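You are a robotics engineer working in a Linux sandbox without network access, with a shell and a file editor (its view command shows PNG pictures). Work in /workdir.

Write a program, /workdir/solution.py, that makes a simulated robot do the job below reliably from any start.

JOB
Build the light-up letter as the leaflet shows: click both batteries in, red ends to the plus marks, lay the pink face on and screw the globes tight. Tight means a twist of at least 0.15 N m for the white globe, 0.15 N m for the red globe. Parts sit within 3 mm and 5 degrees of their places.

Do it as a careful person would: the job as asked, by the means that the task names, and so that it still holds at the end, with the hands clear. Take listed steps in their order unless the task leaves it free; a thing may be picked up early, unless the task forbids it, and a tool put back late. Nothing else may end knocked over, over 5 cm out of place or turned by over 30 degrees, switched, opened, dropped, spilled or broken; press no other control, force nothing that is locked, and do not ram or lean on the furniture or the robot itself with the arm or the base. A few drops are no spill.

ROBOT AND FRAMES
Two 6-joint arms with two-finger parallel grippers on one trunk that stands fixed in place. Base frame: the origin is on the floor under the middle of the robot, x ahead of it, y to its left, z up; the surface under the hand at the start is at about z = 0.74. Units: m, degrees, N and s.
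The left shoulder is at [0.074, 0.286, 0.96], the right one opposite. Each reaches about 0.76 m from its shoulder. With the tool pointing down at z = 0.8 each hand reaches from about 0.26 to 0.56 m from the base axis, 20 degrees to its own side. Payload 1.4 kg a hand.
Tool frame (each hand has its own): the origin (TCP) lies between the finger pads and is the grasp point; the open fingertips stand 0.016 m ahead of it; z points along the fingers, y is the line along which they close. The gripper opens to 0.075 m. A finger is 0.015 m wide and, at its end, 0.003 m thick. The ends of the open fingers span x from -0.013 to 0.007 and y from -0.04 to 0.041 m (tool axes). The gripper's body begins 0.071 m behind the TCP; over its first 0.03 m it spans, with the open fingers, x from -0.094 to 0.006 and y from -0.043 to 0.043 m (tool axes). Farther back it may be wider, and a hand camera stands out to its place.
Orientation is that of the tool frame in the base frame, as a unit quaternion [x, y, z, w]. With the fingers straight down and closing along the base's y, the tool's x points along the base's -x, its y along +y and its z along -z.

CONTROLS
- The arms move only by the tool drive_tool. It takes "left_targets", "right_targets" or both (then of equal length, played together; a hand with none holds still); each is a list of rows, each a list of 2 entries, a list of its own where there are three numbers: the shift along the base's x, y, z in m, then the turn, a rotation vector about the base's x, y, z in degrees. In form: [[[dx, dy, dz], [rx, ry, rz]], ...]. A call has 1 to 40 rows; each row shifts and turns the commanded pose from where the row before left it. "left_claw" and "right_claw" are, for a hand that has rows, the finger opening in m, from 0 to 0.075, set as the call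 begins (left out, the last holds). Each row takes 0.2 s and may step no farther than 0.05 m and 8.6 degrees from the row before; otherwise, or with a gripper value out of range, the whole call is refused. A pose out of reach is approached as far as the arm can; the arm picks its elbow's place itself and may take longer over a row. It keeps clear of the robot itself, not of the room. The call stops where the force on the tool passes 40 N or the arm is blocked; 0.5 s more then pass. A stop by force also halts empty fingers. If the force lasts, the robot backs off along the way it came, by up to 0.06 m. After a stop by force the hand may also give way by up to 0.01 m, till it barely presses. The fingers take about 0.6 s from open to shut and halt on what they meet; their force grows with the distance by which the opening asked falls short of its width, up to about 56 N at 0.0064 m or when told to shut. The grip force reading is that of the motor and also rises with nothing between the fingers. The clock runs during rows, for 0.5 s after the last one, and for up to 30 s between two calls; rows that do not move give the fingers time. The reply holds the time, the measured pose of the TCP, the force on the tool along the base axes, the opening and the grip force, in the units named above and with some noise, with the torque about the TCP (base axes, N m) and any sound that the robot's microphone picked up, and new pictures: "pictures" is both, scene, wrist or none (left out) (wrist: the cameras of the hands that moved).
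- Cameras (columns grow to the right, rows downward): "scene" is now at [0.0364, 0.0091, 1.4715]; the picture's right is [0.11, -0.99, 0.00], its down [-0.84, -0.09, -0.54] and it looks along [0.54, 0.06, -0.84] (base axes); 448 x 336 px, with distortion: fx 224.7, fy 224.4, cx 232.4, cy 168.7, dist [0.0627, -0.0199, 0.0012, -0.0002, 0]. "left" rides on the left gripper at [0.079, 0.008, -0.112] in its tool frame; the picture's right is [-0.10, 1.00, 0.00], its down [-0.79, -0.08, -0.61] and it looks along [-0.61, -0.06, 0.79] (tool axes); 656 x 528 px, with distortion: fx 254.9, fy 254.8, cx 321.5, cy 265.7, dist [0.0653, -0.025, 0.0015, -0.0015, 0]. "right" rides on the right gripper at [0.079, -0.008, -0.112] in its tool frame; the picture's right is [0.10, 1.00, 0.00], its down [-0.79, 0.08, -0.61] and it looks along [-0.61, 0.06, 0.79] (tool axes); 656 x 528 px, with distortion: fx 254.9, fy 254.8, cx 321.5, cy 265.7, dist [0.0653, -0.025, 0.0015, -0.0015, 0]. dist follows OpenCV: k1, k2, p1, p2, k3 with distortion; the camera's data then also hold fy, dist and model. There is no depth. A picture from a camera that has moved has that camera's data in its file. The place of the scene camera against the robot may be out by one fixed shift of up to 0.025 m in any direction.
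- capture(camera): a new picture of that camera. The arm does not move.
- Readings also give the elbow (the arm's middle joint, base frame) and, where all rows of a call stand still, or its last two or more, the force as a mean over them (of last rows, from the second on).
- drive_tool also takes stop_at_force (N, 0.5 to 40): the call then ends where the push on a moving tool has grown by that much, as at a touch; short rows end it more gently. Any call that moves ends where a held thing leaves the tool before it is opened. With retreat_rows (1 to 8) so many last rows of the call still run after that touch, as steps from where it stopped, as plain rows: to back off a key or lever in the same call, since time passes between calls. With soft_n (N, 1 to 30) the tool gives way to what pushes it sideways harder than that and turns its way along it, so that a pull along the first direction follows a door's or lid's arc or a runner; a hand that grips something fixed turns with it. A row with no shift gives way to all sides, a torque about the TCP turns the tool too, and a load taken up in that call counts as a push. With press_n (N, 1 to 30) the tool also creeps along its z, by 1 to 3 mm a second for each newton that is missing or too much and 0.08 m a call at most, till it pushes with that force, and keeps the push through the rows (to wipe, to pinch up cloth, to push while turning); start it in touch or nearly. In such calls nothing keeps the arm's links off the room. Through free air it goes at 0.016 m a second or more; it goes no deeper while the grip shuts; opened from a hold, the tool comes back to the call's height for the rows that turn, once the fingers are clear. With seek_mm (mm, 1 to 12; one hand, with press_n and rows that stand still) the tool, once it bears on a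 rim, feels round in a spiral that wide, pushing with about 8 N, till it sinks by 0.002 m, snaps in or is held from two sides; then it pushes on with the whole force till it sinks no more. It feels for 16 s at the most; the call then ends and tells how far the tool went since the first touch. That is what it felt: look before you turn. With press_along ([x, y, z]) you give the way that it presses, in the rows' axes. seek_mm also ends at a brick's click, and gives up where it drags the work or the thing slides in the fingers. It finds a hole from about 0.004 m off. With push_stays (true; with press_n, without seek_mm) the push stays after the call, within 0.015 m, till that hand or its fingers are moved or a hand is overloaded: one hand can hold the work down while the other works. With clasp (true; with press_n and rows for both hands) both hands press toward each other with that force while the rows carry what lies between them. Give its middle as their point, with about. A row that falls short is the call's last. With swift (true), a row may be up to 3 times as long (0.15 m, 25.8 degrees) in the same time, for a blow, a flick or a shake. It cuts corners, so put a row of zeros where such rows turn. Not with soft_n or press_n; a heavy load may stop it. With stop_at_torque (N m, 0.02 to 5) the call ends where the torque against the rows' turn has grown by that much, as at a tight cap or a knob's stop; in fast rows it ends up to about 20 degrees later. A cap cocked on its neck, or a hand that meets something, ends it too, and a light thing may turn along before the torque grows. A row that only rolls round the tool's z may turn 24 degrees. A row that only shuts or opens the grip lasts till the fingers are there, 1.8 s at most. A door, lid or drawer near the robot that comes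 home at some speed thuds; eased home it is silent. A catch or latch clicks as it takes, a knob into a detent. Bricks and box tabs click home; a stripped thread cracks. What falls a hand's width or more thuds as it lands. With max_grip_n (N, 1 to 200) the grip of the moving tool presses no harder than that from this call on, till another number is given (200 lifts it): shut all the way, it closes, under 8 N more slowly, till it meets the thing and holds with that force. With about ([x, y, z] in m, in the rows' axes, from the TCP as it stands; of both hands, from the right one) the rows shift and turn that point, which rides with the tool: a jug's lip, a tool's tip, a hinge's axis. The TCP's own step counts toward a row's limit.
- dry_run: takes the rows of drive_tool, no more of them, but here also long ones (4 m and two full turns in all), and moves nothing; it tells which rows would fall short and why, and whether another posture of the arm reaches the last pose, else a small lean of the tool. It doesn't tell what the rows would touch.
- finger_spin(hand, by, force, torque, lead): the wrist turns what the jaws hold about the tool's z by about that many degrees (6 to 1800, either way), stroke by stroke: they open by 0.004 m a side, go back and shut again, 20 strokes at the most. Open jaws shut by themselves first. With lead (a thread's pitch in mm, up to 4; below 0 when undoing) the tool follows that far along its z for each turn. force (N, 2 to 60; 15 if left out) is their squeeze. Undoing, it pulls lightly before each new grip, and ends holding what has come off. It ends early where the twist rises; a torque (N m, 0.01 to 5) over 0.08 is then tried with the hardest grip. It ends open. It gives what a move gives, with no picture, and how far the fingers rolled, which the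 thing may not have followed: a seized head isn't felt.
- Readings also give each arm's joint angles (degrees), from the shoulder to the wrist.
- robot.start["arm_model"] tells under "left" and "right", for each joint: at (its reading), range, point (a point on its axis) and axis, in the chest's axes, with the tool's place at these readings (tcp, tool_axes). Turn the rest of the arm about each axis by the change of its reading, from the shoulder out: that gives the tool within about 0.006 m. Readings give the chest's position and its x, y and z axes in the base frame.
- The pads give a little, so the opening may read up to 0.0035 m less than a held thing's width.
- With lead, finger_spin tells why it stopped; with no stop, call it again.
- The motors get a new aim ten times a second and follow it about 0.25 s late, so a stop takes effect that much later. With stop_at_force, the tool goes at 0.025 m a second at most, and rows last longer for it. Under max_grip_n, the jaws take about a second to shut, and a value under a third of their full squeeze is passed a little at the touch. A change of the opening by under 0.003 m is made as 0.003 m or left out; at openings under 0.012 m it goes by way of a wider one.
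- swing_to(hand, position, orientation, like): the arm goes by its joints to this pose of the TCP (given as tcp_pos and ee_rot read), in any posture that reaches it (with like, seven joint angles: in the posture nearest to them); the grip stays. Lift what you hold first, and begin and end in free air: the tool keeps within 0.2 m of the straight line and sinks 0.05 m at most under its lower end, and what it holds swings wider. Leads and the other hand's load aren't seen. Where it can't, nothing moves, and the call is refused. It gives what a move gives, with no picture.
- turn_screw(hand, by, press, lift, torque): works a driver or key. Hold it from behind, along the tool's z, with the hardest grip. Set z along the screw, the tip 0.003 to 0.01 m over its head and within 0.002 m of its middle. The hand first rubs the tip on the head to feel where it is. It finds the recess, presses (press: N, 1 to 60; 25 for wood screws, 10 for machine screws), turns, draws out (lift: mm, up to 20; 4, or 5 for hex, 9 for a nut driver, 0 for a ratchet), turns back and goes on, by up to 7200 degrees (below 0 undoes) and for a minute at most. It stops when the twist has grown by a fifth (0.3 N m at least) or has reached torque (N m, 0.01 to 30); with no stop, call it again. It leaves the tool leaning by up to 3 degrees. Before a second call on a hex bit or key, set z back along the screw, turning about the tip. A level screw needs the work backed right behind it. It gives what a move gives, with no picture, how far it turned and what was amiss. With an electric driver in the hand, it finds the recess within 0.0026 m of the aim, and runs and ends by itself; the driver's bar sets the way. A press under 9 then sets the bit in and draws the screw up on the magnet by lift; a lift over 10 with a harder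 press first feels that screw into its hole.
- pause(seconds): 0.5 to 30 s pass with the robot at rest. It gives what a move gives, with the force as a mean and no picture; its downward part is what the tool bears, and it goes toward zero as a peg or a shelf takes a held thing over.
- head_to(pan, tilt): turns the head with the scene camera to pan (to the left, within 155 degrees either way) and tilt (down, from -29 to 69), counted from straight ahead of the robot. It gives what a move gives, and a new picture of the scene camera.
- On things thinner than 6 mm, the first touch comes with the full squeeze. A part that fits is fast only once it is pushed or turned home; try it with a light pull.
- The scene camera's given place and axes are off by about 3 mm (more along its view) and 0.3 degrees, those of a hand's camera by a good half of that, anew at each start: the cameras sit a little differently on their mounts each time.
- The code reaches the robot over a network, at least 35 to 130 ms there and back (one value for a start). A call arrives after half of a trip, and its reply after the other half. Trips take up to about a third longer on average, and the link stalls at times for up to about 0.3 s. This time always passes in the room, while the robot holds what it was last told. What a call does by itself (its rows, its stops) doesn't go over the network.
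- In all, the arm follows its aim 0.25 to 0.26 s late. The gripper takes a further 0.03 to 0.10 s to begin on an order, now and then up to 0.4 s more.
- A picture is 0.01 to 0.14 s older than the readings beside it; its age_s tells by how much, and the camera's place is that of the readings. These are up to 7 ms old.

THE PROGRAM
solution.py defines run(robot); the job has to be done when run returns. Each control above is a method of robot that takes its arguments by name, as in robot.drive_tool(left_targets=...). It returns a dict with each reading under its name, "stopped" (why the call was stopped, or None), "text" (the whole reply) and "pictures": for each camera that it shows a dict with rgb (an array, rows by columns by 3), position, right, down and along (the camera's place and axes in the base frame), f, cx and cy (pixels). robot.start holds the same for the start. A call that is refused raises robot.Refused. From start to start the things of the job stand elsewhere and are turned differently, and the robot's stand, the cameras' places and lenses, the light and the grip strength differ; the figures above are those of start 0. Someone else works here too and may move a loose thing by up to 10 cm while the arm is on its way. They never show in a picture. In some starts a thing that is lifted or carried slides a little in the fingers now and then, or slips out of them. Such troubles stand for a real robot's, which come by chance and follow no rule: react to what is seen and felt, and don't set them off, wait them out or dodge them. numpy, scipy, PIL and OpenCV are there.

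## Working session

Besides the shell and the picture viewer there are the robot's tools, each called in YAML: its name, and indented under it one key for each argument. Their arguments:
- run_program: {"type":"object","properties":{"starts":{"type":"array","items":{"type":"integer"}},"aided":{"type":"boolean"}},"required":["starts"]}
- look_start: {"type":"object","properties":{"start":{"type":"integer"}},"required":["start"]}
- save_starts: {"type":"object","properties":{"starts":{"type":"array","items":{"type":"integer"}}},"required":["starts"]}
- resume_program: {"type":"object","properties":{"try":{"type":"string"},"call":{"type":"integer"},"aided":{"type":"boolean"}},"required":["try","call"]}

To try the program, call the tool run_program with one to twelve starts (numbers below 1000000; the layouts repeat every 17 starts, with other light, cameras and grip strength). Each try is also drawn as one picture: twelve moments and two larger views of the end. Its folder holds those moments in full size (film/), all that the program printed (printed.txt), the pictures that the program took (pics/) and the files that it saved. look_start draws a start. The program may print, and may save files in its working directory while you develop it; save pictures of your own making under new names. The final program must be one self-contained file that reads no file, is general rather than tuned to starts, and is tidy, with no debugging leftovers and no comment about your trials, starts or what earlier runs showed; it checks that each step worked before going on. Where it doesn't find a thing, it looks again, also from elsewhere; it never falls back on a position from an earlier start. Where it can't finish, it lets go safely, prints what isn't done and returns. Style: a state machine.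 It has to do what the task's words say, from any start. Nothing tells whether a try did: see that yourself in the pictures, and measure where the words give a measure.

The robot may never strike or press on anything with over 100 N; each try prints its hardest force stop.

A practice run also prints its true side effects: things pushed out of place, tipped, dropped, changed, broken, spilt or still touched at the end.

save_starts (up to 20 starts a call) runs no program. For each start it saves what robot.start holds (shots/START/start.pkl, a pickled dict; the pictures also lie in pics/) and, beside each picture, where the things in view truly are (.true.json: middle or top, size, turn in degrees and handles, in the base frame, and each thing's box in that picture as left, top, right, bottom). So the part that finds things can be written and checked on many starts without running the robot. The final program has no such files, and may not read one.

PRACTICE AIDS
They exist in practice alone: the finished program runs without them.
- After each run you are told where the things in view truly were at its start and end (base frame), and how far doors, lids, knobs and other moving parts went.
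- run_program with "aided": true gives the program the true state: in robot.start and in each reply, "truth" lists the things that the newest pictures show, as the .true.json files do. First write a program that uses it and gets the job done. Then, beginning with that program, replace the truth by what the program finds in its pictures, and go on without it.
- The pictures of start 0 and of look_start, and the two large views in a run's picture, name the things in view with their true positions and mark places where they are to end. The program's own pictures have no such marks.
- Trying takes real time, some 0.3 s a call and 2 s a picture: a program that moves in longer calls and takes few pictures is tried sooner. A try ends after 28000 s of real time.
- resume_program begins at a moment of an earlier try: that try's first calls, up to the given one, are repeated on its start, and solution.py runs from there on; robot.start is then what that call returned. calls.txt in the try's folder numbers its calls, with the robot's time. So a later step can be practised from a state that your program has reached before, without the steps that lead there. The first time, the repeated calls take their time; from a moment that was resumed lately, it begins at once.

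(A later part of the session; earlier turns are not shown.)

```bash
cd /workdir; cat $(ls -d runs/* | tail -1)/printed.txt | tr -s ' '
```

```text
 look call 3 inliers 364 share 0.95 [-7.3 2.6 3.1] mm [2.7 0.3 0.3] deg
 look call 4 inliers 413 share 0.99 [ 2.5 -1. -0.1] mm [ 0. -0.3 0. ] deg
 look call 5 inliers 279 share 0.97 [-0.2 0.1 -0. ] mm [0. 0. 0.1] deg
right [0.2963 0.0158 0.7484 0.0076] [-0.2 -0.3 -0.2 -1.1 -2.4 -0.5]
 [call 6 t=20.9] None ["right hand out of reach, approached as far as the arm can: row 6 (row 6: the arm would meet the robot's body; short by 0.025 m and 0.0 degrees)"]
 [call 7 t=21.7] None ["right hand out of reach, approached as far as the arm can: row 1 (row 1: the arm would meet the robot's body; short by 0.02 m and 0.0 degrees)"]
 look call 7 inliers 281 share 0.85 [ 0.6 -0.8 -0.9] mm [-0.2 0. -0.2] deg
 [call 8 t=22.6] None ["right hand out of reach, approached as far as the arm can: row 1 (row 1: the arm would meet the robot's body; short by 0.005 m and 0.0 degrees)"]
# [0, 0, -0.02] tip [ -9.8 -114.9 53.5] F [0. 0.2 0.5] M [-0.04 0.04 0.02] dq [ 0.38 9.53 3.84 -13.17 0.14 0.15] tq [ 0.06 -0.1 -0.13 -0.01 -0.02 -0.03]
 [call 9 t=23.4] None ["right hand out of reach, approached as far as the arm can: row 1 (row 1: the arm would meet the robot's body; short by 0.005 m and 0.0 degrees)"]
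# [0, 0, -0.03] tip [ -9.8 -114.9 53.5] F [0.3 0.7 0.6] M [-0.04 0.03 0. ] dq [ 0.38 11.89 4.3 -15.97 0.14 0.15] tq [ 0.1 -0.22 -0.39 -0.15 -0.02 0.01]
 [call 10 t=24.3] None ["right hand out of reach, approached as far as the arm can: row 1 (row 1: the arm would meet the robot's body; short by 0.005 m and 0.0 degrees)"]
# [0, 0, -0.04] tip [ -9.8 -114.9 53.4] F [1.1 0.3 0.9] M [-0.01 0.05 0.01] dq [ 0.38 14.34 4.6 -18.72 0.14 0.14] tq [-0.14 -0.34 -0.56 -0.23 0.09 -0. ]
 [call 11 t=25.1] None ["right hand out of reach, approached as far as the arm can: row 1 (row 1: the arm would meet the robot's body; short by 0.005 m and 0.0 degrees)"]
# [0, 0, -0.05] tip [ -9.8 -114.9 53.4] F [ 0.4 -0.2 0.5] M [ 0. 0.02 -0.02] dq [ 0.38 16.86 4.84 -21.46 0.14 0.14] tq [-0.14 -0.14 -0.15 -0.04 0.08 0.01]
 [call 12 t=25.9] None ["right hand out of reach, approached as far as the arm can: row 1 (row 1: the arm would meet the robot's body; short by 0.005 m and 0.0 degrees)"]
# [0, 0, -0.06] tip [ -9.9 -115. 53.4] F [ 0.2 -0.4 0.7] M [0. 0.03 0.03] dq [ 0.38 19.45 4.96 -24.17 0.14 0.14] tq [-0.1 -0.15 -0.08 0.02 0.06 -0.04]
 [call 13 t=26.8] None ["right hand out of reach, approached as far as the arm can: row 1 (row 1: the arm would meet the robot's body; short by 0.004 m and 0.0 degrees)"]
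# [0, 0.008, -0.06] tip [ -10.6 -114.8 52.8] F [ 0.8 -0.8 -0.3] M [0.03 0.01 0.03] dq [ 1.36 20.03 3.31 -22.82 0.5 1.18] tq [-0.3 0.08 0.09 0.02 0.14 -0.04]
 [call 14 t=27.8] None ["right hand out of reach, approached as far as the arm can: row 2 (row 2: the arm would meet the robot's body; short by 0.004 m and 0.0 degrees)"]
# [0, -0.008, -0.06] tip [ -11. -115.2 52.2] F [-0.9 -1.7 -1. ] M [ 0.05 -0.01 0.03] dq [ -0.94 18.67 6.34 -25.34 -0.31 -1.13] tq [-0.17 0.5 0.95 0.45 0.02 -0.07]
 [call 15 t=28.6] None ["right hand out of reach, approached as far as the arm can: row 1 (row 1: the arm would meet the robot's body; short by 0.004 m and 0.0 degrees)"]
# [0.008, 0, -0.06] tip [ -10.8 -115.6 52.1] F [ 0. 0.3 -0.4] M [0.01 0.02 0.01] dq [ -0.97 19.92 3.57 -23.91 -0.35 -1.25] tq [ 0.08 0.08 0.01 -0.03 -0.07 0.01]
 [call 16 t=29.5] None ["right hand out of reach, approached as far as the arm can: row 1 (row 1: the arm would meet the robot's body; short by 0.004 m and 0.0 degrees)"]
# [-0.008, 0, -0.06] tip [ -10.8 -115.6 52.1] F [0.2 0.1 0.5] M [ 0.02 0.02 -0.04] dq [ 1.66 18.77 5.84 -23.99 0.59 1.41] tq [-0.06 -0.17 -0.21 -0.08 0.02 0.05]
# [0, 0, -0.04] tip [ -3.1 -117.8 69. ] F [ 0.01 0.21 -1.47] M [ 0. -0.04 -0.03] dq [ 1.64 16.25 7.06 -23.05 0.2 1.35] tq [ 0.02 0.36 0.28 0.01 -0.04 0.04]
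# [0, 0, 0] tip [ -3.3 -117.2 108.8] F [ 0.73 -0.48 -1.8 ] M [ 0.04 -0.02 -0.02] dq [ 1.51 12.33 10.24 -22.37 0.21 1.44] tq [-0.27 0.44 0.41 0.02 0.07 0.02]
 [call 21 t=40.8] None ["right hand out of reach, approached as far as the arm can: row 1 (row 1: the arm would meet the robot's body; short by 0.017 m and 0.0 degrees)"]
# free tip [ -11.8 -118. 52.5] F [-1.8 -2.9 1.4] M [-0.02 0.05 0.04] dq [ 0.13 1.7 0.49 -2.12 0.04 0.16] tq [-0.25 0.15 1.08 0.76 0.15 -0.18]
 [call 22 t=41.6] None ["right hand out of reach, approached as far as the arm can: row 1 (row 1: the arm would meet the robot's body; short by 0.0 m and 0.0 degrees)"]
# press_n tip [ -11.5 -118.1 52.6] F [ 0.1 -0.5 0.4] M [-0.01 0. 0. ] dq [ 0.24 1.7 0.52 -2.1 0.14 0.26] tq [-0.13 -0.06 0.04 0.06 0.09 -0.03]
# pause tip [ -11.5 -118.1 52.6] F [ 0.06 -0.19 0.66] M [-0.04 0.01 0.02] dq [ 0.25 1.71 0.51 -2.11 0.13 0.26] tq [-0.03 -0.13 -0.08 0.03 0.06 -0.05]
# after lift tip [ -12.1 -116.1 92.9] F [-0.9 -0.4 -0.2] M [-0.02 -0.02 0.01] dq [ 0.08 1.08 0.7 -1.77 -0.08 0.14] tq [ 0.1 0.15 0.38 0.22 -0.04 -0.04]
 [call 26 t=47.9] None ["right hand out of reach, approached as far as the arm can: row 3 (row 3: the arm would meet the robot's body; short by 0.023 m and 0.0 degrees)"]
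 [call 27 t=48.7] None ["right hand out of reach, approached as far as the arm can: row 1 (row 1: the arm would meet the robot's body; short by 0.02 m and 0.0 degrees)"]
 [call 28 t=49.5] None ["right hand out of reach, approached as far as the arm can: row 1 (row 1: the arm would meet the robot's body; short by 0.02 m and 0.0 degrees)"]
# free tip [ -11.5 -113.8 54.4] F [ 0.7 -0.3 -0.1] M [ 0. -0.02 -0.02] dq [-0.04 1.61 0.76 -2.33 -0.05 -0.05] tq [-0.22 -0.02 -0.08 -0.06 0.13 0. ]
 [call 29 t=50.3] None ["right hand out of reach, approached as far as the arm can: row 1 (row 1: the arm would meet the robot's body; short by 0.004 m and 0.0 degrees)"]
# stop_at tip [ -11.8 -114. 53.2] F [0.6 0.5 0.5] M [-0.02 0.03 -0.01] dq [-0.06 1.42 0.66 -2.14 -0.04 -0.05] tq [-0.02 -0.21 -0.4 -0.17 0.02 0.02]
# pause tip [ -11.8 -114.1 53.2] F [-0.17 -0.01 0.67] M [-0.02 -0.01 0.01] dq [-0.06 1.42 0.65 -2.14 -0.04 -0.05] tq [ 0.04 -0.16 -0.1 0. 0.02 -0.02]
# after lift tip [ -12.6 -115.4 83.6] F [0.2 2.4 0.8] M [-0.07 0.01 -0.05] dq [-0.04 -0.25 -0.41 0.54 -0.06 -0.26] tq [ 0.44 -0.37 -0.89 -0.44 -0.17 0.11]
 look call 34 inliers 16 share 0.57 [-0.5 0.4 -0. ] mm [ 0.1 -0. 0.1] deg
# [0, 0, -0.02] tip [ 11.3 -297.3 6.7] F [0.06 0.34 1.28] M [0. 0.04 0.02] dq [ 0.02 0.4 0.31 -0.68 -0.02 -0.04] tq [ 0.1 -0.27 -0.2 0.02 -0.04 -0.01]
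# [0, 0, -0.03] tip [ 11.2 -297.4 -0.9] F [-1.31 0.34 8.18] M [ 0.04 -0.02 0.02] dq [ 0.04 0.96 0.4 -1.35 -0.04 0.07] tq [ 0.12 -1.63 -0.66 0.31 0.05 0.04]
# [0, 0, -0.04] tip [ 11.3 -297.3 -1.4] F [-4.86 0.75 19.2 ] M [ 0.06 -0.08 0.02] dq [ 0.04 3.01 0.94 -3.93 -0.04 -0.43] tq [ 0.25 -3.5 -0.78 1.15 0.13 0.19]
# [0, 0, -0.05] tip [ 9.8 -297.6 -4.1] F [-7.11 1.19 30.99] M [ 0.09 -0.06 0.01] dq [-0.06 4.53 1.45 -6.51 -0.24 -1.04] tq [ 0.36 -5.65 -1.35 1.83 0.23 0.32]
 [call 39 t=71.6] stopped in row 3 (right hand): the force on the tool passed its limit at 44 N (the readings are from after the stop); the commanded pose is now the measured one ['stops so far: 1, the hardest at 44 N', 'stopped in row 3 (right hand): the force on the tool passed its limit at 44 N (the readings are from after the stop); the commanded pose is now the measured one']
# [0, 0, -0.06] tip [ 7.4 -297.1 0.9] F [-0.9 0.4 1.7] M [-0.01 0.09 0. ] dq [0. 0. 0. 0. 0. 0.] tq [ 0.11 -0.12 0.22 0.31 -0.05 0.05]
 [call 40 t=74.2] None ['stops so far: 1, the hardest at 44 N']
 [call 41 t=76.8] None ['stops so far: 1, the hardest at 44 N']
 [call 42 t=79.4] None ['stops so far: 1, the hardest at 44 N']
# free tip [ 10.9 -297.7 23.6] F [-0.2 -0.1 -0.1] M [0.02 0.03 0.03] dq [-0.02 -0.01 -0.05 0.11 -0.07 -0.01] tq [ 0.01 0.09 0.13 0.08 -0.01 -0.02]
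 [call 43 t=84.0] None ['stops so far: 1, the hardest at 44 N']
# press_n tip [ 12. -297.4 -1.2] F [-2.1 0.16 11.18] M [ 0.02 -0.02 0.06] dq [-0.11 -5.22 -1.56 7. -0.17 -0.41] tq [ 0.12 -2.15 -0.75 0.51 0.15 0.03]
 [call 44 t=85.7] None ['stops so far: 1, the hardest at 44 N']
# pause tip [ 12.1 -297.4 -1.2] F [-3.92 0.09 16.04] M [ 0.1 -0.03 0.02] dq [-0.11 -5.22 -1.55 7. -0.17 -0.41] tq [ 0.08 -2.92 -0.68 0.95 0.16 0.15]
 [call 45 t=86.9] None ['stops so far: 1, the hardest at 44 N']
 [call 46 t=89.3] None ['stops so far: 1, the hardest at 44 N']
# after lift tip [ 10.9 -297. 47.3] F [0.4 0.1 0.1] M [0.01 0.01 0.02] dq [ 0.01 -5.45 -4.26 9.67 0.08 0.26] tq [ 0.04 -0.07 -0.18 -0.09 -0.02 -0.03]
 [call 47 t=91.9] None ['stops so far: 1, the hardest at 44 N']
# free tip [ 9.5 -297.6 24.5] F [-0.4 -0.2 0.1] M [0.02 0.01 0. ] dq [ 0.01 0.08 -0.08 0.01 -0.01 -0.01] tq [-0.05 0.06 0.17 0.11 0.01 0.02]
 [call 48 t=94.1] stopped in row 8 (right hand): the force on the tool changed by as much as was asked; the commanded pose now lies on the row's line, as far along as the tool got ['stops so far: 1, the hardest at 44 N', "stopped in row 8 (right hand): the force on the tool changed by as much as was asked; the commanded pose now lies on the row's line, as far along as the tool got"]
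# stop_at tip [ 10.5 -297.5 -0.4] F [ 0.1 0.3 -0.3] M [0.01 0.04 0.03] dq [ 0.01 -5.28 -1.37 6.5 -0.01 -0.01] tq [ 0.1 0.08 0.02 0. -0.07 -0.03]
 [call 49 t=95.7] None ['stops so far: 1, the hardest at 44 N']
# pause tip [ 10.6 -297.9 -0.7] F [0.32 0.42 0.79] M [-0.01 0.02 -0.01] dq [ 0.1 -5.27 -1.47 6.69 -0.01 0.09] tq [ 0.09 -0.23 -0.26 -0.07 -0.04 0. ]
 [call 50 t=97.0] None ['stops so far: 1, the hardest at 44 N']
 [call 51 t=99.4] None ['stops so far: 1, the hardest at 44 N']
# after lift tip [ 9.5 -297.3 83.9] F [-1. -1. 0.3] M [0.02 0. 0.04] dq [-0.06 0.14 -0.23 0.01 -0.04 0.15] tq [-0.2 0.05 0.35 0.27 0.13 -0. ]
```

```bash
cd /workdir; ls; ls src tmp runs; wc -l src/*.py; cat src/a_geometry.py src/b_models.py
```

```text
pics
runs
shots
solution.py
src
start0
tmp
runs:
002_start1
003_start0
004_start11
005_start11
006_start11

src:
a_geometry.py
b_models.py
c_view.py
d_arm.py
e_search.py
f_rig.py
g_bench.py

tmp:
a.png
b.png
base.py
build.py
cal.pkl
cal.py
cal2.py
crop.py
dev.py
fing.py
fing2.py
grid.py
head.py
kin.py
m0.png
m1.png
mm.py
mont.py
t1.py
t2.py
t3.py
vis0.py
x1.py
  106 src/a_geometry.py
  147 src/b_models.py
  113 src/c_view.py
  122 src/d_arm.py
   80 src/e_search.py
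   78 src/f_rig.py
  161 src/g_bench.py
  807 total
"""Builds the light-up letter: batteries, face, white globes, red globes.

Everything is planned in the kit frame: its origin lies on the work board under
the middle of the J's bend, x runs along the stem and z points up.  Poses are
4 x 4 matrices, lengths metres and angles radians unless said otherwise.
"""
import cv2
import numpy as np
from scipy.ndimage import gaussian_filter1d
from scipy.spatial.transform import Rotation

# ---------------------------------------------------------------- the kit

BOARD = (-0.0977, 0.2011, 0.3797)          # near edge, far edge, half width
BOARD_THICK = 0.009
OUTER, INNER = 0.0791, 0.0248              # radii of the J's bend
STEM_END, HOOK_END = 0.1821, 0.0220
WALL, RIM = 0.0037, 0.0252
FACE_THICK = 0.008
POSTS = np.array([[0.160, -0.052], [0.080, -0.052], [0.0, -0.052], [-0.052, 0.0], [0.0, 0.052]])
POST_COLOURS = ("white", "red", "white", "red", "white")    # as on the leaflet
THREAD_RADIUS, THREAD_TOP, POST_TOP = 0.0047, 0.043, 0.049
HOLE_RADIUS = 0.00527
HOLDERS = np.array([[0.120, -0.052], [0.040, -0.052]])
BED, PLUS_OFFSET = 0.0073, 0.011
CELL_RADIUS, CELL_HALF, CELL_BAND = 0.0071, 0.0245, 0.009   # CELL_BAND: where red begins
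GLOBE_RADIUS, GLOBE_HEIGHT = 0.01675, 0.021                 # height of its middle over its foot

# Outline of one finger (tool axes, y counted outward from the pad).
FINGER = np.array([[-45.79, 2.13, -29.72], [-17.64, 0.22, 1.28], [-4.95, 0.27, 15.63],
                   [5.57, 0.40, 15.92], [5.96, 2.85, 15.22], [6.17, 7.51, -11.99],
                   [6.01, 23.58, -49.97], [3.87, 25.14, -68.28]]) / 1000
FINGER_TIP = 0.016

UP = np.array([0.0, 0.0, 1.0])
DEG = np.pi / 180


# ---------------------------------------------------------------- geometry

def rot(vector):
    return cv2.Rodrigues(np.array(vector, float))[0]


def rotvec(matrix):
    return cv2.Rodrigues(np.ascontiguousarray(matrix[:3, :3]))[0].ravel()


def unit(vector):
    return vector / np.maximum(np.linalg.norm(vector, axis=-1, keepdims=True), 1e-12)


def wrap(angle):
    return (angle + np.pi) % (2 * np.pi) - np.pi


def pose_of(place=(0, 0, 0), axes=None):
    pose = np.eye(4)
    pose[:3, 3] = place
    if axes is not None:
        pose[:3, :3] = axes
    return pose


def inverse(pose):
    return pose_of(-pose[:3, :3].T @ pose[:3, 3], pose[:3, :3].T)


def apply(pose, points):
    return np.asarray(points) @ pose[:3, :3].T + pose[:3, 3]


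def moved(pose, step):
    """Shifts a pose by step[:3] and turns it about its own origin by step[3:]."""
    return pose_of(pose[:3, 3] + step[:3], rot(step[3:]) @ pose[:3, :3])


def gap(first, second):
    """The step that takes the first pose to the second."""
    return np.r_[second[:3, 3] - first[:3, 3], rotvec(second[:3, :3] @ first[:3, :3].T)]


def raised(pose, height):
    return pose_of(pose[:3, 3] + UP * height, pose[:3, :3])


def spun(pose, middle, angle):
    """Turns a pose about the upright line through a point."""
    turn = rot(UP * angle)
    return pose_of(middle + turn @ (pose[:3, 3] - middle), turn @ pose[:3, :3])


def heading(pose):
    return np.arctan2(pose[1, 0], pose[0, 0])


def tool_axes(bearing, lean):
    """Fingers down, leaning forward along a bearing, closing level and across it."""
    return rot(UP * bearing) @ rot([0, -lean, 0]) @ np.diag([-1.0, 1.0, -1.0])


def spread(shift, turn):
    """Information matrix of a pose known to within these sigmas."""
    return np.diag(1 / np.r_[np.broadcast_to(shift, 3), np.broadcast_to(turn, 3)] ** 2)


# ---------------------------------------------------------------- edge models
# An edge model is an array of rows: point, tangent, colour.  Seen from the
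# camera, the picture's share of that colour rises to the left of the tangent.

BRIGHT, DARK = (0.33, 0.33, 0.33), (-0.33, -0.33, -0.33)
BLUISH, PALE, BROWN = (0, 0, 1), (-0.3, 0, 1), (0.6, 0, -0.8)
PINK, GREENISH = (0, -0.5, 1), (0, 0.6, 0.4)
RED, BLUE = (0.6, -1, 0.2), (-0.7, 0, 0.7)


def line(first, second, count, margin=0.06):
    first, second = np.array(first, float), np.array(second, float)
    share = np.linspace(margin, 1 - margin, count)[:, None]
    return np.c_[first + (second - first) * share, np.tile(unit(second - first), (count, 1))]


def arc(middle, radius, begin, end, count, axes=((1, 0, 0), (0, 1, 0))):
    angle = (begin + (end - begin) * (np.arange(count) + 0.5) / count) * DEG
    cos, sin = np.cos(angle)[:, None], np.sin(angle)[:, None]
    first, second = np.array(axes, float)
    return np.c_[middle + radius * (cos * first + sin * second),
                 np.sign(end - begin) * (cos * second - sin * first)]


def letter(height, inset=0.0):
    """The outline of the J, counterclockwise."""
    out, inn, stem, hook = OUTER - inset, INNER + inset, STEM_END - inset, HOOK_END - inset
    middle = UP * height
    parts = [line([0, -out, 0], [stem, -out, 0], 45, 0.015), line([stem, -out, 0], [stem, -inn, 0], 12),
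             line([stem, -inn, 0], [0, -inn, 0], 45, 0.015), arc(0, inn, -90, -270, 22),
             line([0, inn, 0], [hook, inn, 0], 5), line([hook, inn, 0], [hook, out, 0], 12),
             line([hook, out, 0], [0, out, 0], 5), arc(0, out, 90, 270, 60)]
    return np.vstack(parts) + np.r_[middle, 0, 0, 0]


def tinted(curve, colour, keep=slice(None)):
    return np.c_[curve, np.tile(colour, (len(curve), 1))][keep]


def facing(curve, eye):
    """How squarely the upright wall under a curve faces the eye."""
    return (np.cross(curve[:, 3:], UP) * unit(eye - curve[:, :3])).sum(1)


def rod_sides(first, second, radius, eye, count):
    """The two lines that bound a cylinder as seen from the eye."""
    along = unit(second - first)
    toward = eye - first - along * ((eye - first) @ along)
    share = radius / max(np.linalg.norm(toward), 1.01 * radius)
    front = unit(toward) * radius * share
    side = np.cross(along, unit(toward)) * radius * np.sqrt(1 - share ** 2)
    return np.vstack([line(first + front + side, second + front + side, count, 0.1),
                      line(second + front - side, first + front - side, count, 0.1)])


def board_edges(eye):
    near, far, half = BOARD
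    corners = [[near, -half, 0], [far, -half, 0], [far, half, 0], [near, half, 0]]
    rim = np.vstack([line(corners[k], corners[(k + 1) % 4], (16, 40)[k % 2]) for k in range(4)])
    return tinted(rim, BROWN, facing(rim, eye) < -0.05)


def foot_edges(eye):
    """Where the shell meets the board, except behind the chocks."""
    foot = letter(0)
    x, y = foot[:, 0], foot[:, 1]
    chock = ((y < -0.07) & (x > 0.026) & (x < 0.146)) | (x < -0.069) | (y > 0.072)
    chock |= ((x > 0.091) & (y > -0.03)) | (x > 0.181)
    return tinted(foot, PALE, (facing(foot, eye) > 0.25) & ~chock)


def plus_outline(middle, arm=0.006, half=0.0018):
    parts = []
    for quarter in range(4):
        turn = rot(UP * quarter * np.pi / 2)
        a, b, c, d = middle + np.array([[half, -half, 0], [arm, -half, 0],
                                        [arm, half, 0], [half, half, 0]]) @ turn.T
        parts += [line(a, b, 2, 0.35), line(b, c, 1, 0.5), line(c, d, 2, 0.35)]
    return np.vstack(parts)


def open_shell_edges(eye, empty_holders):
    rim, lip = letter(RIM), letter(RIM, WALL)
    parts = [tinted(rim, BLUISH, np.abs(facing(rim, eye)) > 0.08),
             tinted(lip, DARK, facing(lip, eye) < -0.2)]
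    for (x, y), plus in empty_holders:
        bed = np.vstack([line([x - 0.012, y - 0.0067, BED], [x + 0.012, y - 0.0067, BED], 8),
                         line([x + 0.012, y + 0.0067, BED], [x - 0.012, y + 0.0067, BED], 8)])
        parts.append(tinted(bed, DARK, facing(bed, eye) < 0.05))
        if plus:
            parts.append(tinted(plus_outline([x + plus * PLUS_OFFSET, y, BED]), RED))
    return np.vstack(parts)


def face_edges(eye, holes=True):
    """The face in its own frame, whose origin is on its underside."""
    top, bottom = letter(FACE_THICK), letter(0)
    front = facing(top, eye)
    parts = [tinted(top, BLUISH, front < 0), tinted(top, GREENISH, front > 0.3)]
    if holes:
        parts.append(tinted(bottom, PINK, front > 0.3))
        parts += [tinted(arc([x, y, FACE_THICK], HOLE_RADIUS, 360, 0, 12), GREENISH) for x, y in POSTS]
    return np.vstack(parts)


def globe_edges(eye, colour):
    """The outline of a globe in a frame at its middle."""
    share = GLOBE_RADIUS / max(np.linalg.norm(eye), 1.01 * GLOBE_RADIUS)
    toward = unit(eye)
    across = unit(np.cross([0.01, 0.02, 1], toward))
    ring = arc(toward * GLOBE_RADIUS * share, GLOBE_RADIUS * np.sqrt(1 - share ** 2), 0, 360, 60,
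               (across, np.cross(toward, across)))
    return tinted(ring, colour)


def cell_edges(eye):
    """A battery in a frame at its middle, with x toward its red end."""
    blue_end, band, red_end = (np.array([x, 0, 0]) for x in (-CELL_HALF, CELL_BAND, CELL_HALF))
    toward = unit(eye * [0, 1, 1])
    axes = (toward, np.cross([1, 0, 0], toward))
    parts = [tinted(rod_sides(blue_end, band, CELL_RADIUS, eye, 14), BLUE),
             tinted(rod_sides(band, red_end, CELL_RADIUS, eye, 7), RED),
             tinted(arc(band, CELL_RADIUS, -65, 65, 12, axes), (0.7, 0, -0.7))]
    for end, colour in ((blue_end, BLUE), (red_end, RED)):
        sign = np.sign(end[0])
        hidden = sign * (eye[0] - end[0]) < 0
        middle = 0 if hidden else 180
        sweep = 65 * (-sign if hidden else sign)
        if hidden or colour is BLUE:
            parts.append(tinted(arc(end, CELL_RADIUS, middle - sweep, middle + sweep, 10, axes), colour))
    return np.vstack(parts)


def finger_outline(width, side):
    return FINGER * [1, side, 1] + [0, side * width / 2, 0]


def finger_edges(width):
    parts = []
    for side in (-1, 1):
        corners = finger_outline(width, side)
        for k, count in enumerate((6, 6, 3, 1, 6, 10, 5)):
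            ends = corners[k:k + 2][::-side]
            parts.append(line(ends[0], ends[1], count, 0.15 if count > 1 else 0.5))
    return tinted(np.vstack(parts), DARK)
```

```bash
cd /workdir; cat src/c_view.py src/d_arm.py
```

```text
# ---------------------------------------------------------------- pictures

class Match:
    """The result of fitting a model to a picture."""

    def __init__(self, pose, information, inliers, sought):
        self.pose, self.information, self.inliers = pose, information, inliers
        self.share = inliers / max(sought, 1)

    def holds(self, inliers, share):
        return self.inliers >= inliers and self.share >= share


class View:
    """A picture, the pose of its camera and a mask of what the hand hides."""

    def __init__(self, picture):
        self.image = np.asarray(picture["rgb"], np.float32)
        axes = np.column_stack([picture["right"], picture["down"], picture["along"]])
        self.pose = pose_of(picture["position"], Rotation.from_matrix(axes).as_matrix())
        self.focal = np.array([picture["f"], picture.get("fy", picture["f"])])
        self.centre = np.array([picture["cx"], picture["cy"]])
        self.lens = np.array(picture.get("dist", np.zeros(5)), float)
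        self.hidden = np.zeros(self.image.shape[:2], np.uint8)

    @property
    def eye(self):
        return self.pose[:3, 3]

    def project(self, points):
        local = (np.asarray(points) - self.eye) @ self.pose[:3, :3]
        depth = np.maximum(local[..., 2], 1e-3)
        x, y = local[..., 0] / depth, local[..., 1] / depth
        r2 = np.minimum(x * x + y * y, 3.0)
        k1, k2, p1, p2, k3 = self.lens
        gain = 1 + r2 * (k1 + r2 * (k2 + r2 * k3))
        flat = np.stack([x * gain + 2 * p1 * x * y + p2 * (r2 + 2 * x * x),
                         y * gain + p1 * (r2 + 2 * y * y) + 2 * p2 * x * y], -1)
        flat[local[..., 2] < 0.01] = 20
        return np.clip(flat, -20, 20) * self.focal + self.centre

    def hide(self, points, margin=4):
        """Masks the convex hull of these points."""
        ahead = (points - self.eye) @ self.pose[:3, 2] > 0.012
        if ahead.sum() >= 3:
            hull = cv2.convexHull(np.round(self.project(points[ahead])).astype(np.int32))
            cv2.fillConvexPoly(self.hidden, hull, 1)
            cv2.polylines(self.hidden, [hull], True, 1, 2 * margin + 1)

    def hide_hand(self, tool, width):
        for side in (-1, 1):
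            outline = finger_outline(width, side)
            root = [[-0.09, side * width / 2, -0.07], [0.006, side * width / 2, -0.068]]
            self.hide(apply(tool, np.vstack([outline, root])))
        body = [[x, y, z] for x in (-0.09, 0.008) for y in (-0.052, 0.052) for z in (-0.066, -0.13)]
        self.hide(apply(tool, body))

    def sample(self, chart, points):
        """A chart's values at these points (rows by columns), and which of them are in sight."""
        pixels = self.project(points).astype(np.float32)
        seen = cv2.remap(self.hidden, pixels, None, cv2.INTER_NEAREST, borderValue=1) == 0
        return cv2.remap(chart, pixels, None, cv2.INTER_LINEAR), seen

    def find_edges(self, points, tangents, colours, reach):
        """Looks across each edge for the nearest strong rise of its colour."""
        pixels = self.project(points)
        along = unit(self.project(points + tangents * 2e-4) - pixels)
        normal = np.c_[along[:, 1], -along[:, 0]]
        steps = np.arange(-reach - 3, reach + 3.01, 0.5)
        track = (pixels[:, None] + normal[:, None] * steps[:, None]).astype(np.float32)
        beside = along[:, None].astype(np.float32)
        profile = sum(cv2.remap(self.image, track + k * beside, None, cv2.INTER_CUBIC,
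                                borderMode=cv2.BORDER_REPLICATE) for k in (-1, 0, 1)) / 3
        slope = 2 * gaussian_filter1d((profile * colours[:, None]).sum(2), 1.2, axis=1, order=1)
        blocked = cv2.remap(self.hidden, track, None, cv2.INTER_NEAREST, borderValue=1) > 0
        peak = np.zeros_like(blocked)
        peak[:, 6:-6] = (slope[:, 6:-6] >= slope[:, 5:-7]) & (slope[:, 6:-6] > slope[:, 7:-5])
        score = slope * np.exp(-0.5 * (steps / reach) ** 2) * (peak & ~blocked)
        rows, best = np.arange(len(points)), np.clip(score.argmax(1), 1, len(steps) - 2)
        before, top, after = (slope[rows, best + k] for k in (-1, 0, 1))
        offset = steps[best] + 0.25 * (before - after) / np.minimum(before - 2 * top + after, -1e-6)
        seen = ~blocked[:, len(steps) // 2]
        return pixels + normal * offset[:, None], normal, seen & (score[rows, best] > 3), seen

    def fit(self, model, pose, prior, reach, blur=1.2):
        """Slides a rigid model onto the picture's edges, from coarse to fine.

        model(pose) gives the edges in its own frame; prior is the information
        on the first pose; blur is the error allowed for in each edge, in pixels.
        """
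        first, information, inliers, sought = pose, prior, 0, 0
        for span in [r for r in (24, 16, 10, 6, 4) if r <= reach] + [3, 2]:
            edges = model(pose)
            if len(edges) == 0:
                return Match(first, prior, 0, 0)
            hits, normal, found, seen = self.find_edges(
                apply(pose, edges[:, :3]), edges[:, 3:6] @ pose[:3, :3].T, edges[:, 6:], span)
            local, hits, normal = edges[found, :3], hits[found], normal[found]
            for scale in np.maximum(span * np.array([0.5, 0.3, 0.2, 0.15, 0.12]), 0.5):
                points = apply(pose, local)
                pixels = self.project(points)
                miss = ((pixels - hits) * normal).sum(1)
                push = np.stack([((self.project(points + 1e-5 * axis) - pixels) * normal).sum(1)
                                 for axis in np.eye(3)], 1) / 1e-5
                slope = np.c_[push, np.cross(points - pose[:3, 3], push)]
                weight = 1 / (1 + (miss / scale) ** 2) / blur ** 2
                information = slope.T @ (slope * weight[:, None]) + prior
                pull = slope.T @ (weight * miss) + prior @ gap(first, pose)
                pose = moved(pose, -np.linalg.solve(information, pull))
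            inliers, sought = int((np.abs(miss) < 1).sum()), int(seen.sum())
        return Match(pose, information, inliers, sought)


# ---------------------------------------------------------------- arms

JOINTS = [0, 1, 3, 4, 5, 6]                                   # the third reading is a dummy
FRICTION = np.array([0.28, 0.52, 0.52, 0.50, 0.20, 0.30]) * DEG    # a moving joint's lag
PLAY = np.array([0.12, 0.06, 0.06, 0.12, 0.20, 0.20]) * DEG
LINK_MASSES = np.array([0, 1.0, 1.0, 0.4, 0.3, 0.8])
GIVE = np.array([0, 0.08, 0.08, 0.28, 0.30, 0.05]) * DEG      # of the gears, for each N m


class Arm:
    """Kinematics of one arm, and a Kalman filter for what its readings miss.

    The state is the kit's place and heading, the joints' zero errors, their
    give under gravity and their play of the moment.
    """

    def __init__(self, start, side):
        model, chest = start["arm_model"][side], np.array(start["chest position"])
        self.side = side
        self.zero = np.array(model["at"])[JOINTS] * DEG
        self.limits = np.array(model["range"], float)[JOINTS] * DEG
        self.limits[2, 0] = 20 * DEG                          # short of a straight elbow
        self.pivots = np.array(model["point"])[JOINTS] + chest
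        self.axes = unit(np.array(model["axis"], float)[JOINTS])
        axes = Rotation.from_matrix(np.transpose(model["tool_axes"])).as_matrix()
        self.rest = pose_of(model["tcp"] + chest, axes)
        self.state = np.r_[np.zeros(10), GIVE, np.zeros(6)]
        self.covariance = np.diag(np.r_[0.03, 0.03, 0.004, 3 * DEG, np.array([1, 1, 1, 2, 2, 3]) * DEG,
                                        0.6 * GIVE + 1e-6, PLAY] ** 2)
        self.joints = self.zero
        self.read(start)
        self.aim = self.joints                                # the joints last commanded
        self.mount = inverse(self.chain(self.joints)[0]) @ View(start["pictures"][side]).pose
        self.load = None

    def chain(self, joints):
        """The tool's pose in the base frame, its Jacobian and the joints' places."""
        turn, shift, pivots, axes = np.eye(3), np.zeros(3), [], []
        for pivot, axis, angle in zip(self.pivots, self.axes, joints - self.zero):
            pivots.append(turn @ pivot + shift)
            axes.append(turn @ axis)
            step = rot(axes[-1] * angle)
            turn, shift = step @ turn, step @ (shift - pivots[-1]) + pivots[-1]
        pose, pivots, axes = pose_of(shift, turn) @ self.rest, np.array(pivots), np.array(axes)
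        return pose, np.vstack([np.cross(axes, pose[:3, 3] - pivots).T, axes.T]), pivots

    def read(self, reply):
        """Takes in a reply; the finer reading of the TCP sharpens the joints' readings."""
        joints = np.array(reply[self.side + "_joint angles"])[JOINTS] * DEG
        pose, jacobian, _ = self.chain(joints)
        slope = jacobian[:3] / 1e-4
        miss = (reply[self.side + "_tcp_pos"] - pose[:3, 3]) / 1e-4
        joints = joints + np.linalg.solve(slope.T @ slope + np.eye(6) / 5e-4 ** 2, slope.T @ miss)
        keep = np.r_[np.ones(16), np.exp(-np.abs(joints - self.joints) / (4 * DEG))]
        self.state = self.state * keep
        self.covariance = self.covariance * np.outer(keep, keep)
        self.covariance[16:, 16:] += np.diag((1 - keep[16:] ** 2) * PLAY ** 2)
        self.joints, self.width = joints, reply[self.side + "_width"]
        self.grip = reply[self.side + "_gripper_force"]
        self.force = np.array(reply.get(self.side + "_mean force", reply[self.side + "_wrist_force"]))
        self.moment = np.array(reply[self.side + "_moment"])

    def weight(self, joints):
        """The torque of gravity on each joint."""
        pose, jacobian, pivots = self.chain(joints)
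        middles = (pivots + np.vstack([pivots[1:], pose[:3, 3]])) / 2
        mass = np.cumsum(LINK_MASSES[::-1])[::-1]
        moment = np.cumsum((LINK_MASSES[:, None] * middles)[::-1], 0)[::-1] - mass[:, None] * pivots
        return (np.cross(moment, -9.81 * UP) * jacobian[3:].T).sum(1)

    def error(self, joints):
        return self.state[4:10] + self.state[10:16] * self.weight(joints) + self.state[16:]

    @property
    def kit(self):
        return pose_of(self.state[:3], rot(UP * self.state[3]))

    def tool(self, joints=None):
        """Where the tool truly is, in the kit frame."""
        joints = self.joints if joints is None else joints
        return inverse(self.kit) @ self.chain(joints + self.error(joints))[0]

    def solve(self, target, seed=None):
        """The readings at which the tool truly has this pose, or None if out of reach."""
        goal, scale = self.kit @ target, np.array([1, 1, 1, 0.3, 0.3, 0.3])
        joints = np.array(self.joints if seed is None else seed)
        for _ in range(40):
            pose, jacobian, _ = self.chain(joints)
            miss, slope = gap(pose, goal) * scale, jacobian * scale[:, None]
            if np.linalg.norm(miss) < 2e-5:
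                joints = joints - self.error(joints)
                inside = np.minimum(joints - self.limits[:, 0], self.limits[:, 1] - joints)
                return joints if inside.min() > 2 * DEG else None
            step = np.linalg.solve(slope.T @ slope + 1e-5 * np.eye(6), slope.T @ miss)
            joints = joints + step * min(1, 0.4 / np.abs(step).max())
            joints = np.clip(joints, self.limits[:, 0], self.limits[:, 1])
        return None

    def camera_slope(self):
        """How the camera's pose in the kit frame depends on the state."""
        pose, jacobian, _ = self.chain(self.joints + self.error(self.joints))
        eye, back = apply(pose, self.mount[:3, 3]), self.kit[:3, :3].T
        shift = jacobian[:3] + np.cross(jacobian[3:].T, eye - pose[:3, 3]).T
        by_joint = np.vstack([back @ shift, back @ jacobian[3:]])
        by_kit = np.zeros((6, 4))
        by_kit[:3, :3] = -back
        by_kit[:, 3] = -np.r_[np.cross(UP, apply(inverse(self.kit), eye)), UP]
        return np.c_[by_kit, by_joint, by_joint * self.weight(self.joints), by_joint]

    def camera_doubt(self):
        slope = self.camera_slope()
        return slope @ self.covariance @ slope.T + np.diag([2e-4] * 3 + [5e-4] * 3) ** 2

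    def learn(self, camera, information):
        """Takes in the camera pose that a fit reached from this arm's own estimate."""
        slope, doubt = self.camera_slope(), self.camera_doubt()
        gain = self.covariance @ slope.T @ np.linalg.inv(doubt)
        for _ in range(2):
            self.state = self.state + gain @ gap(self.tool() @ self.mount, camera)
        self.covariance = self.covariance - gain @ (doubt - np.linalg.inv(information)) @ gain.T
```

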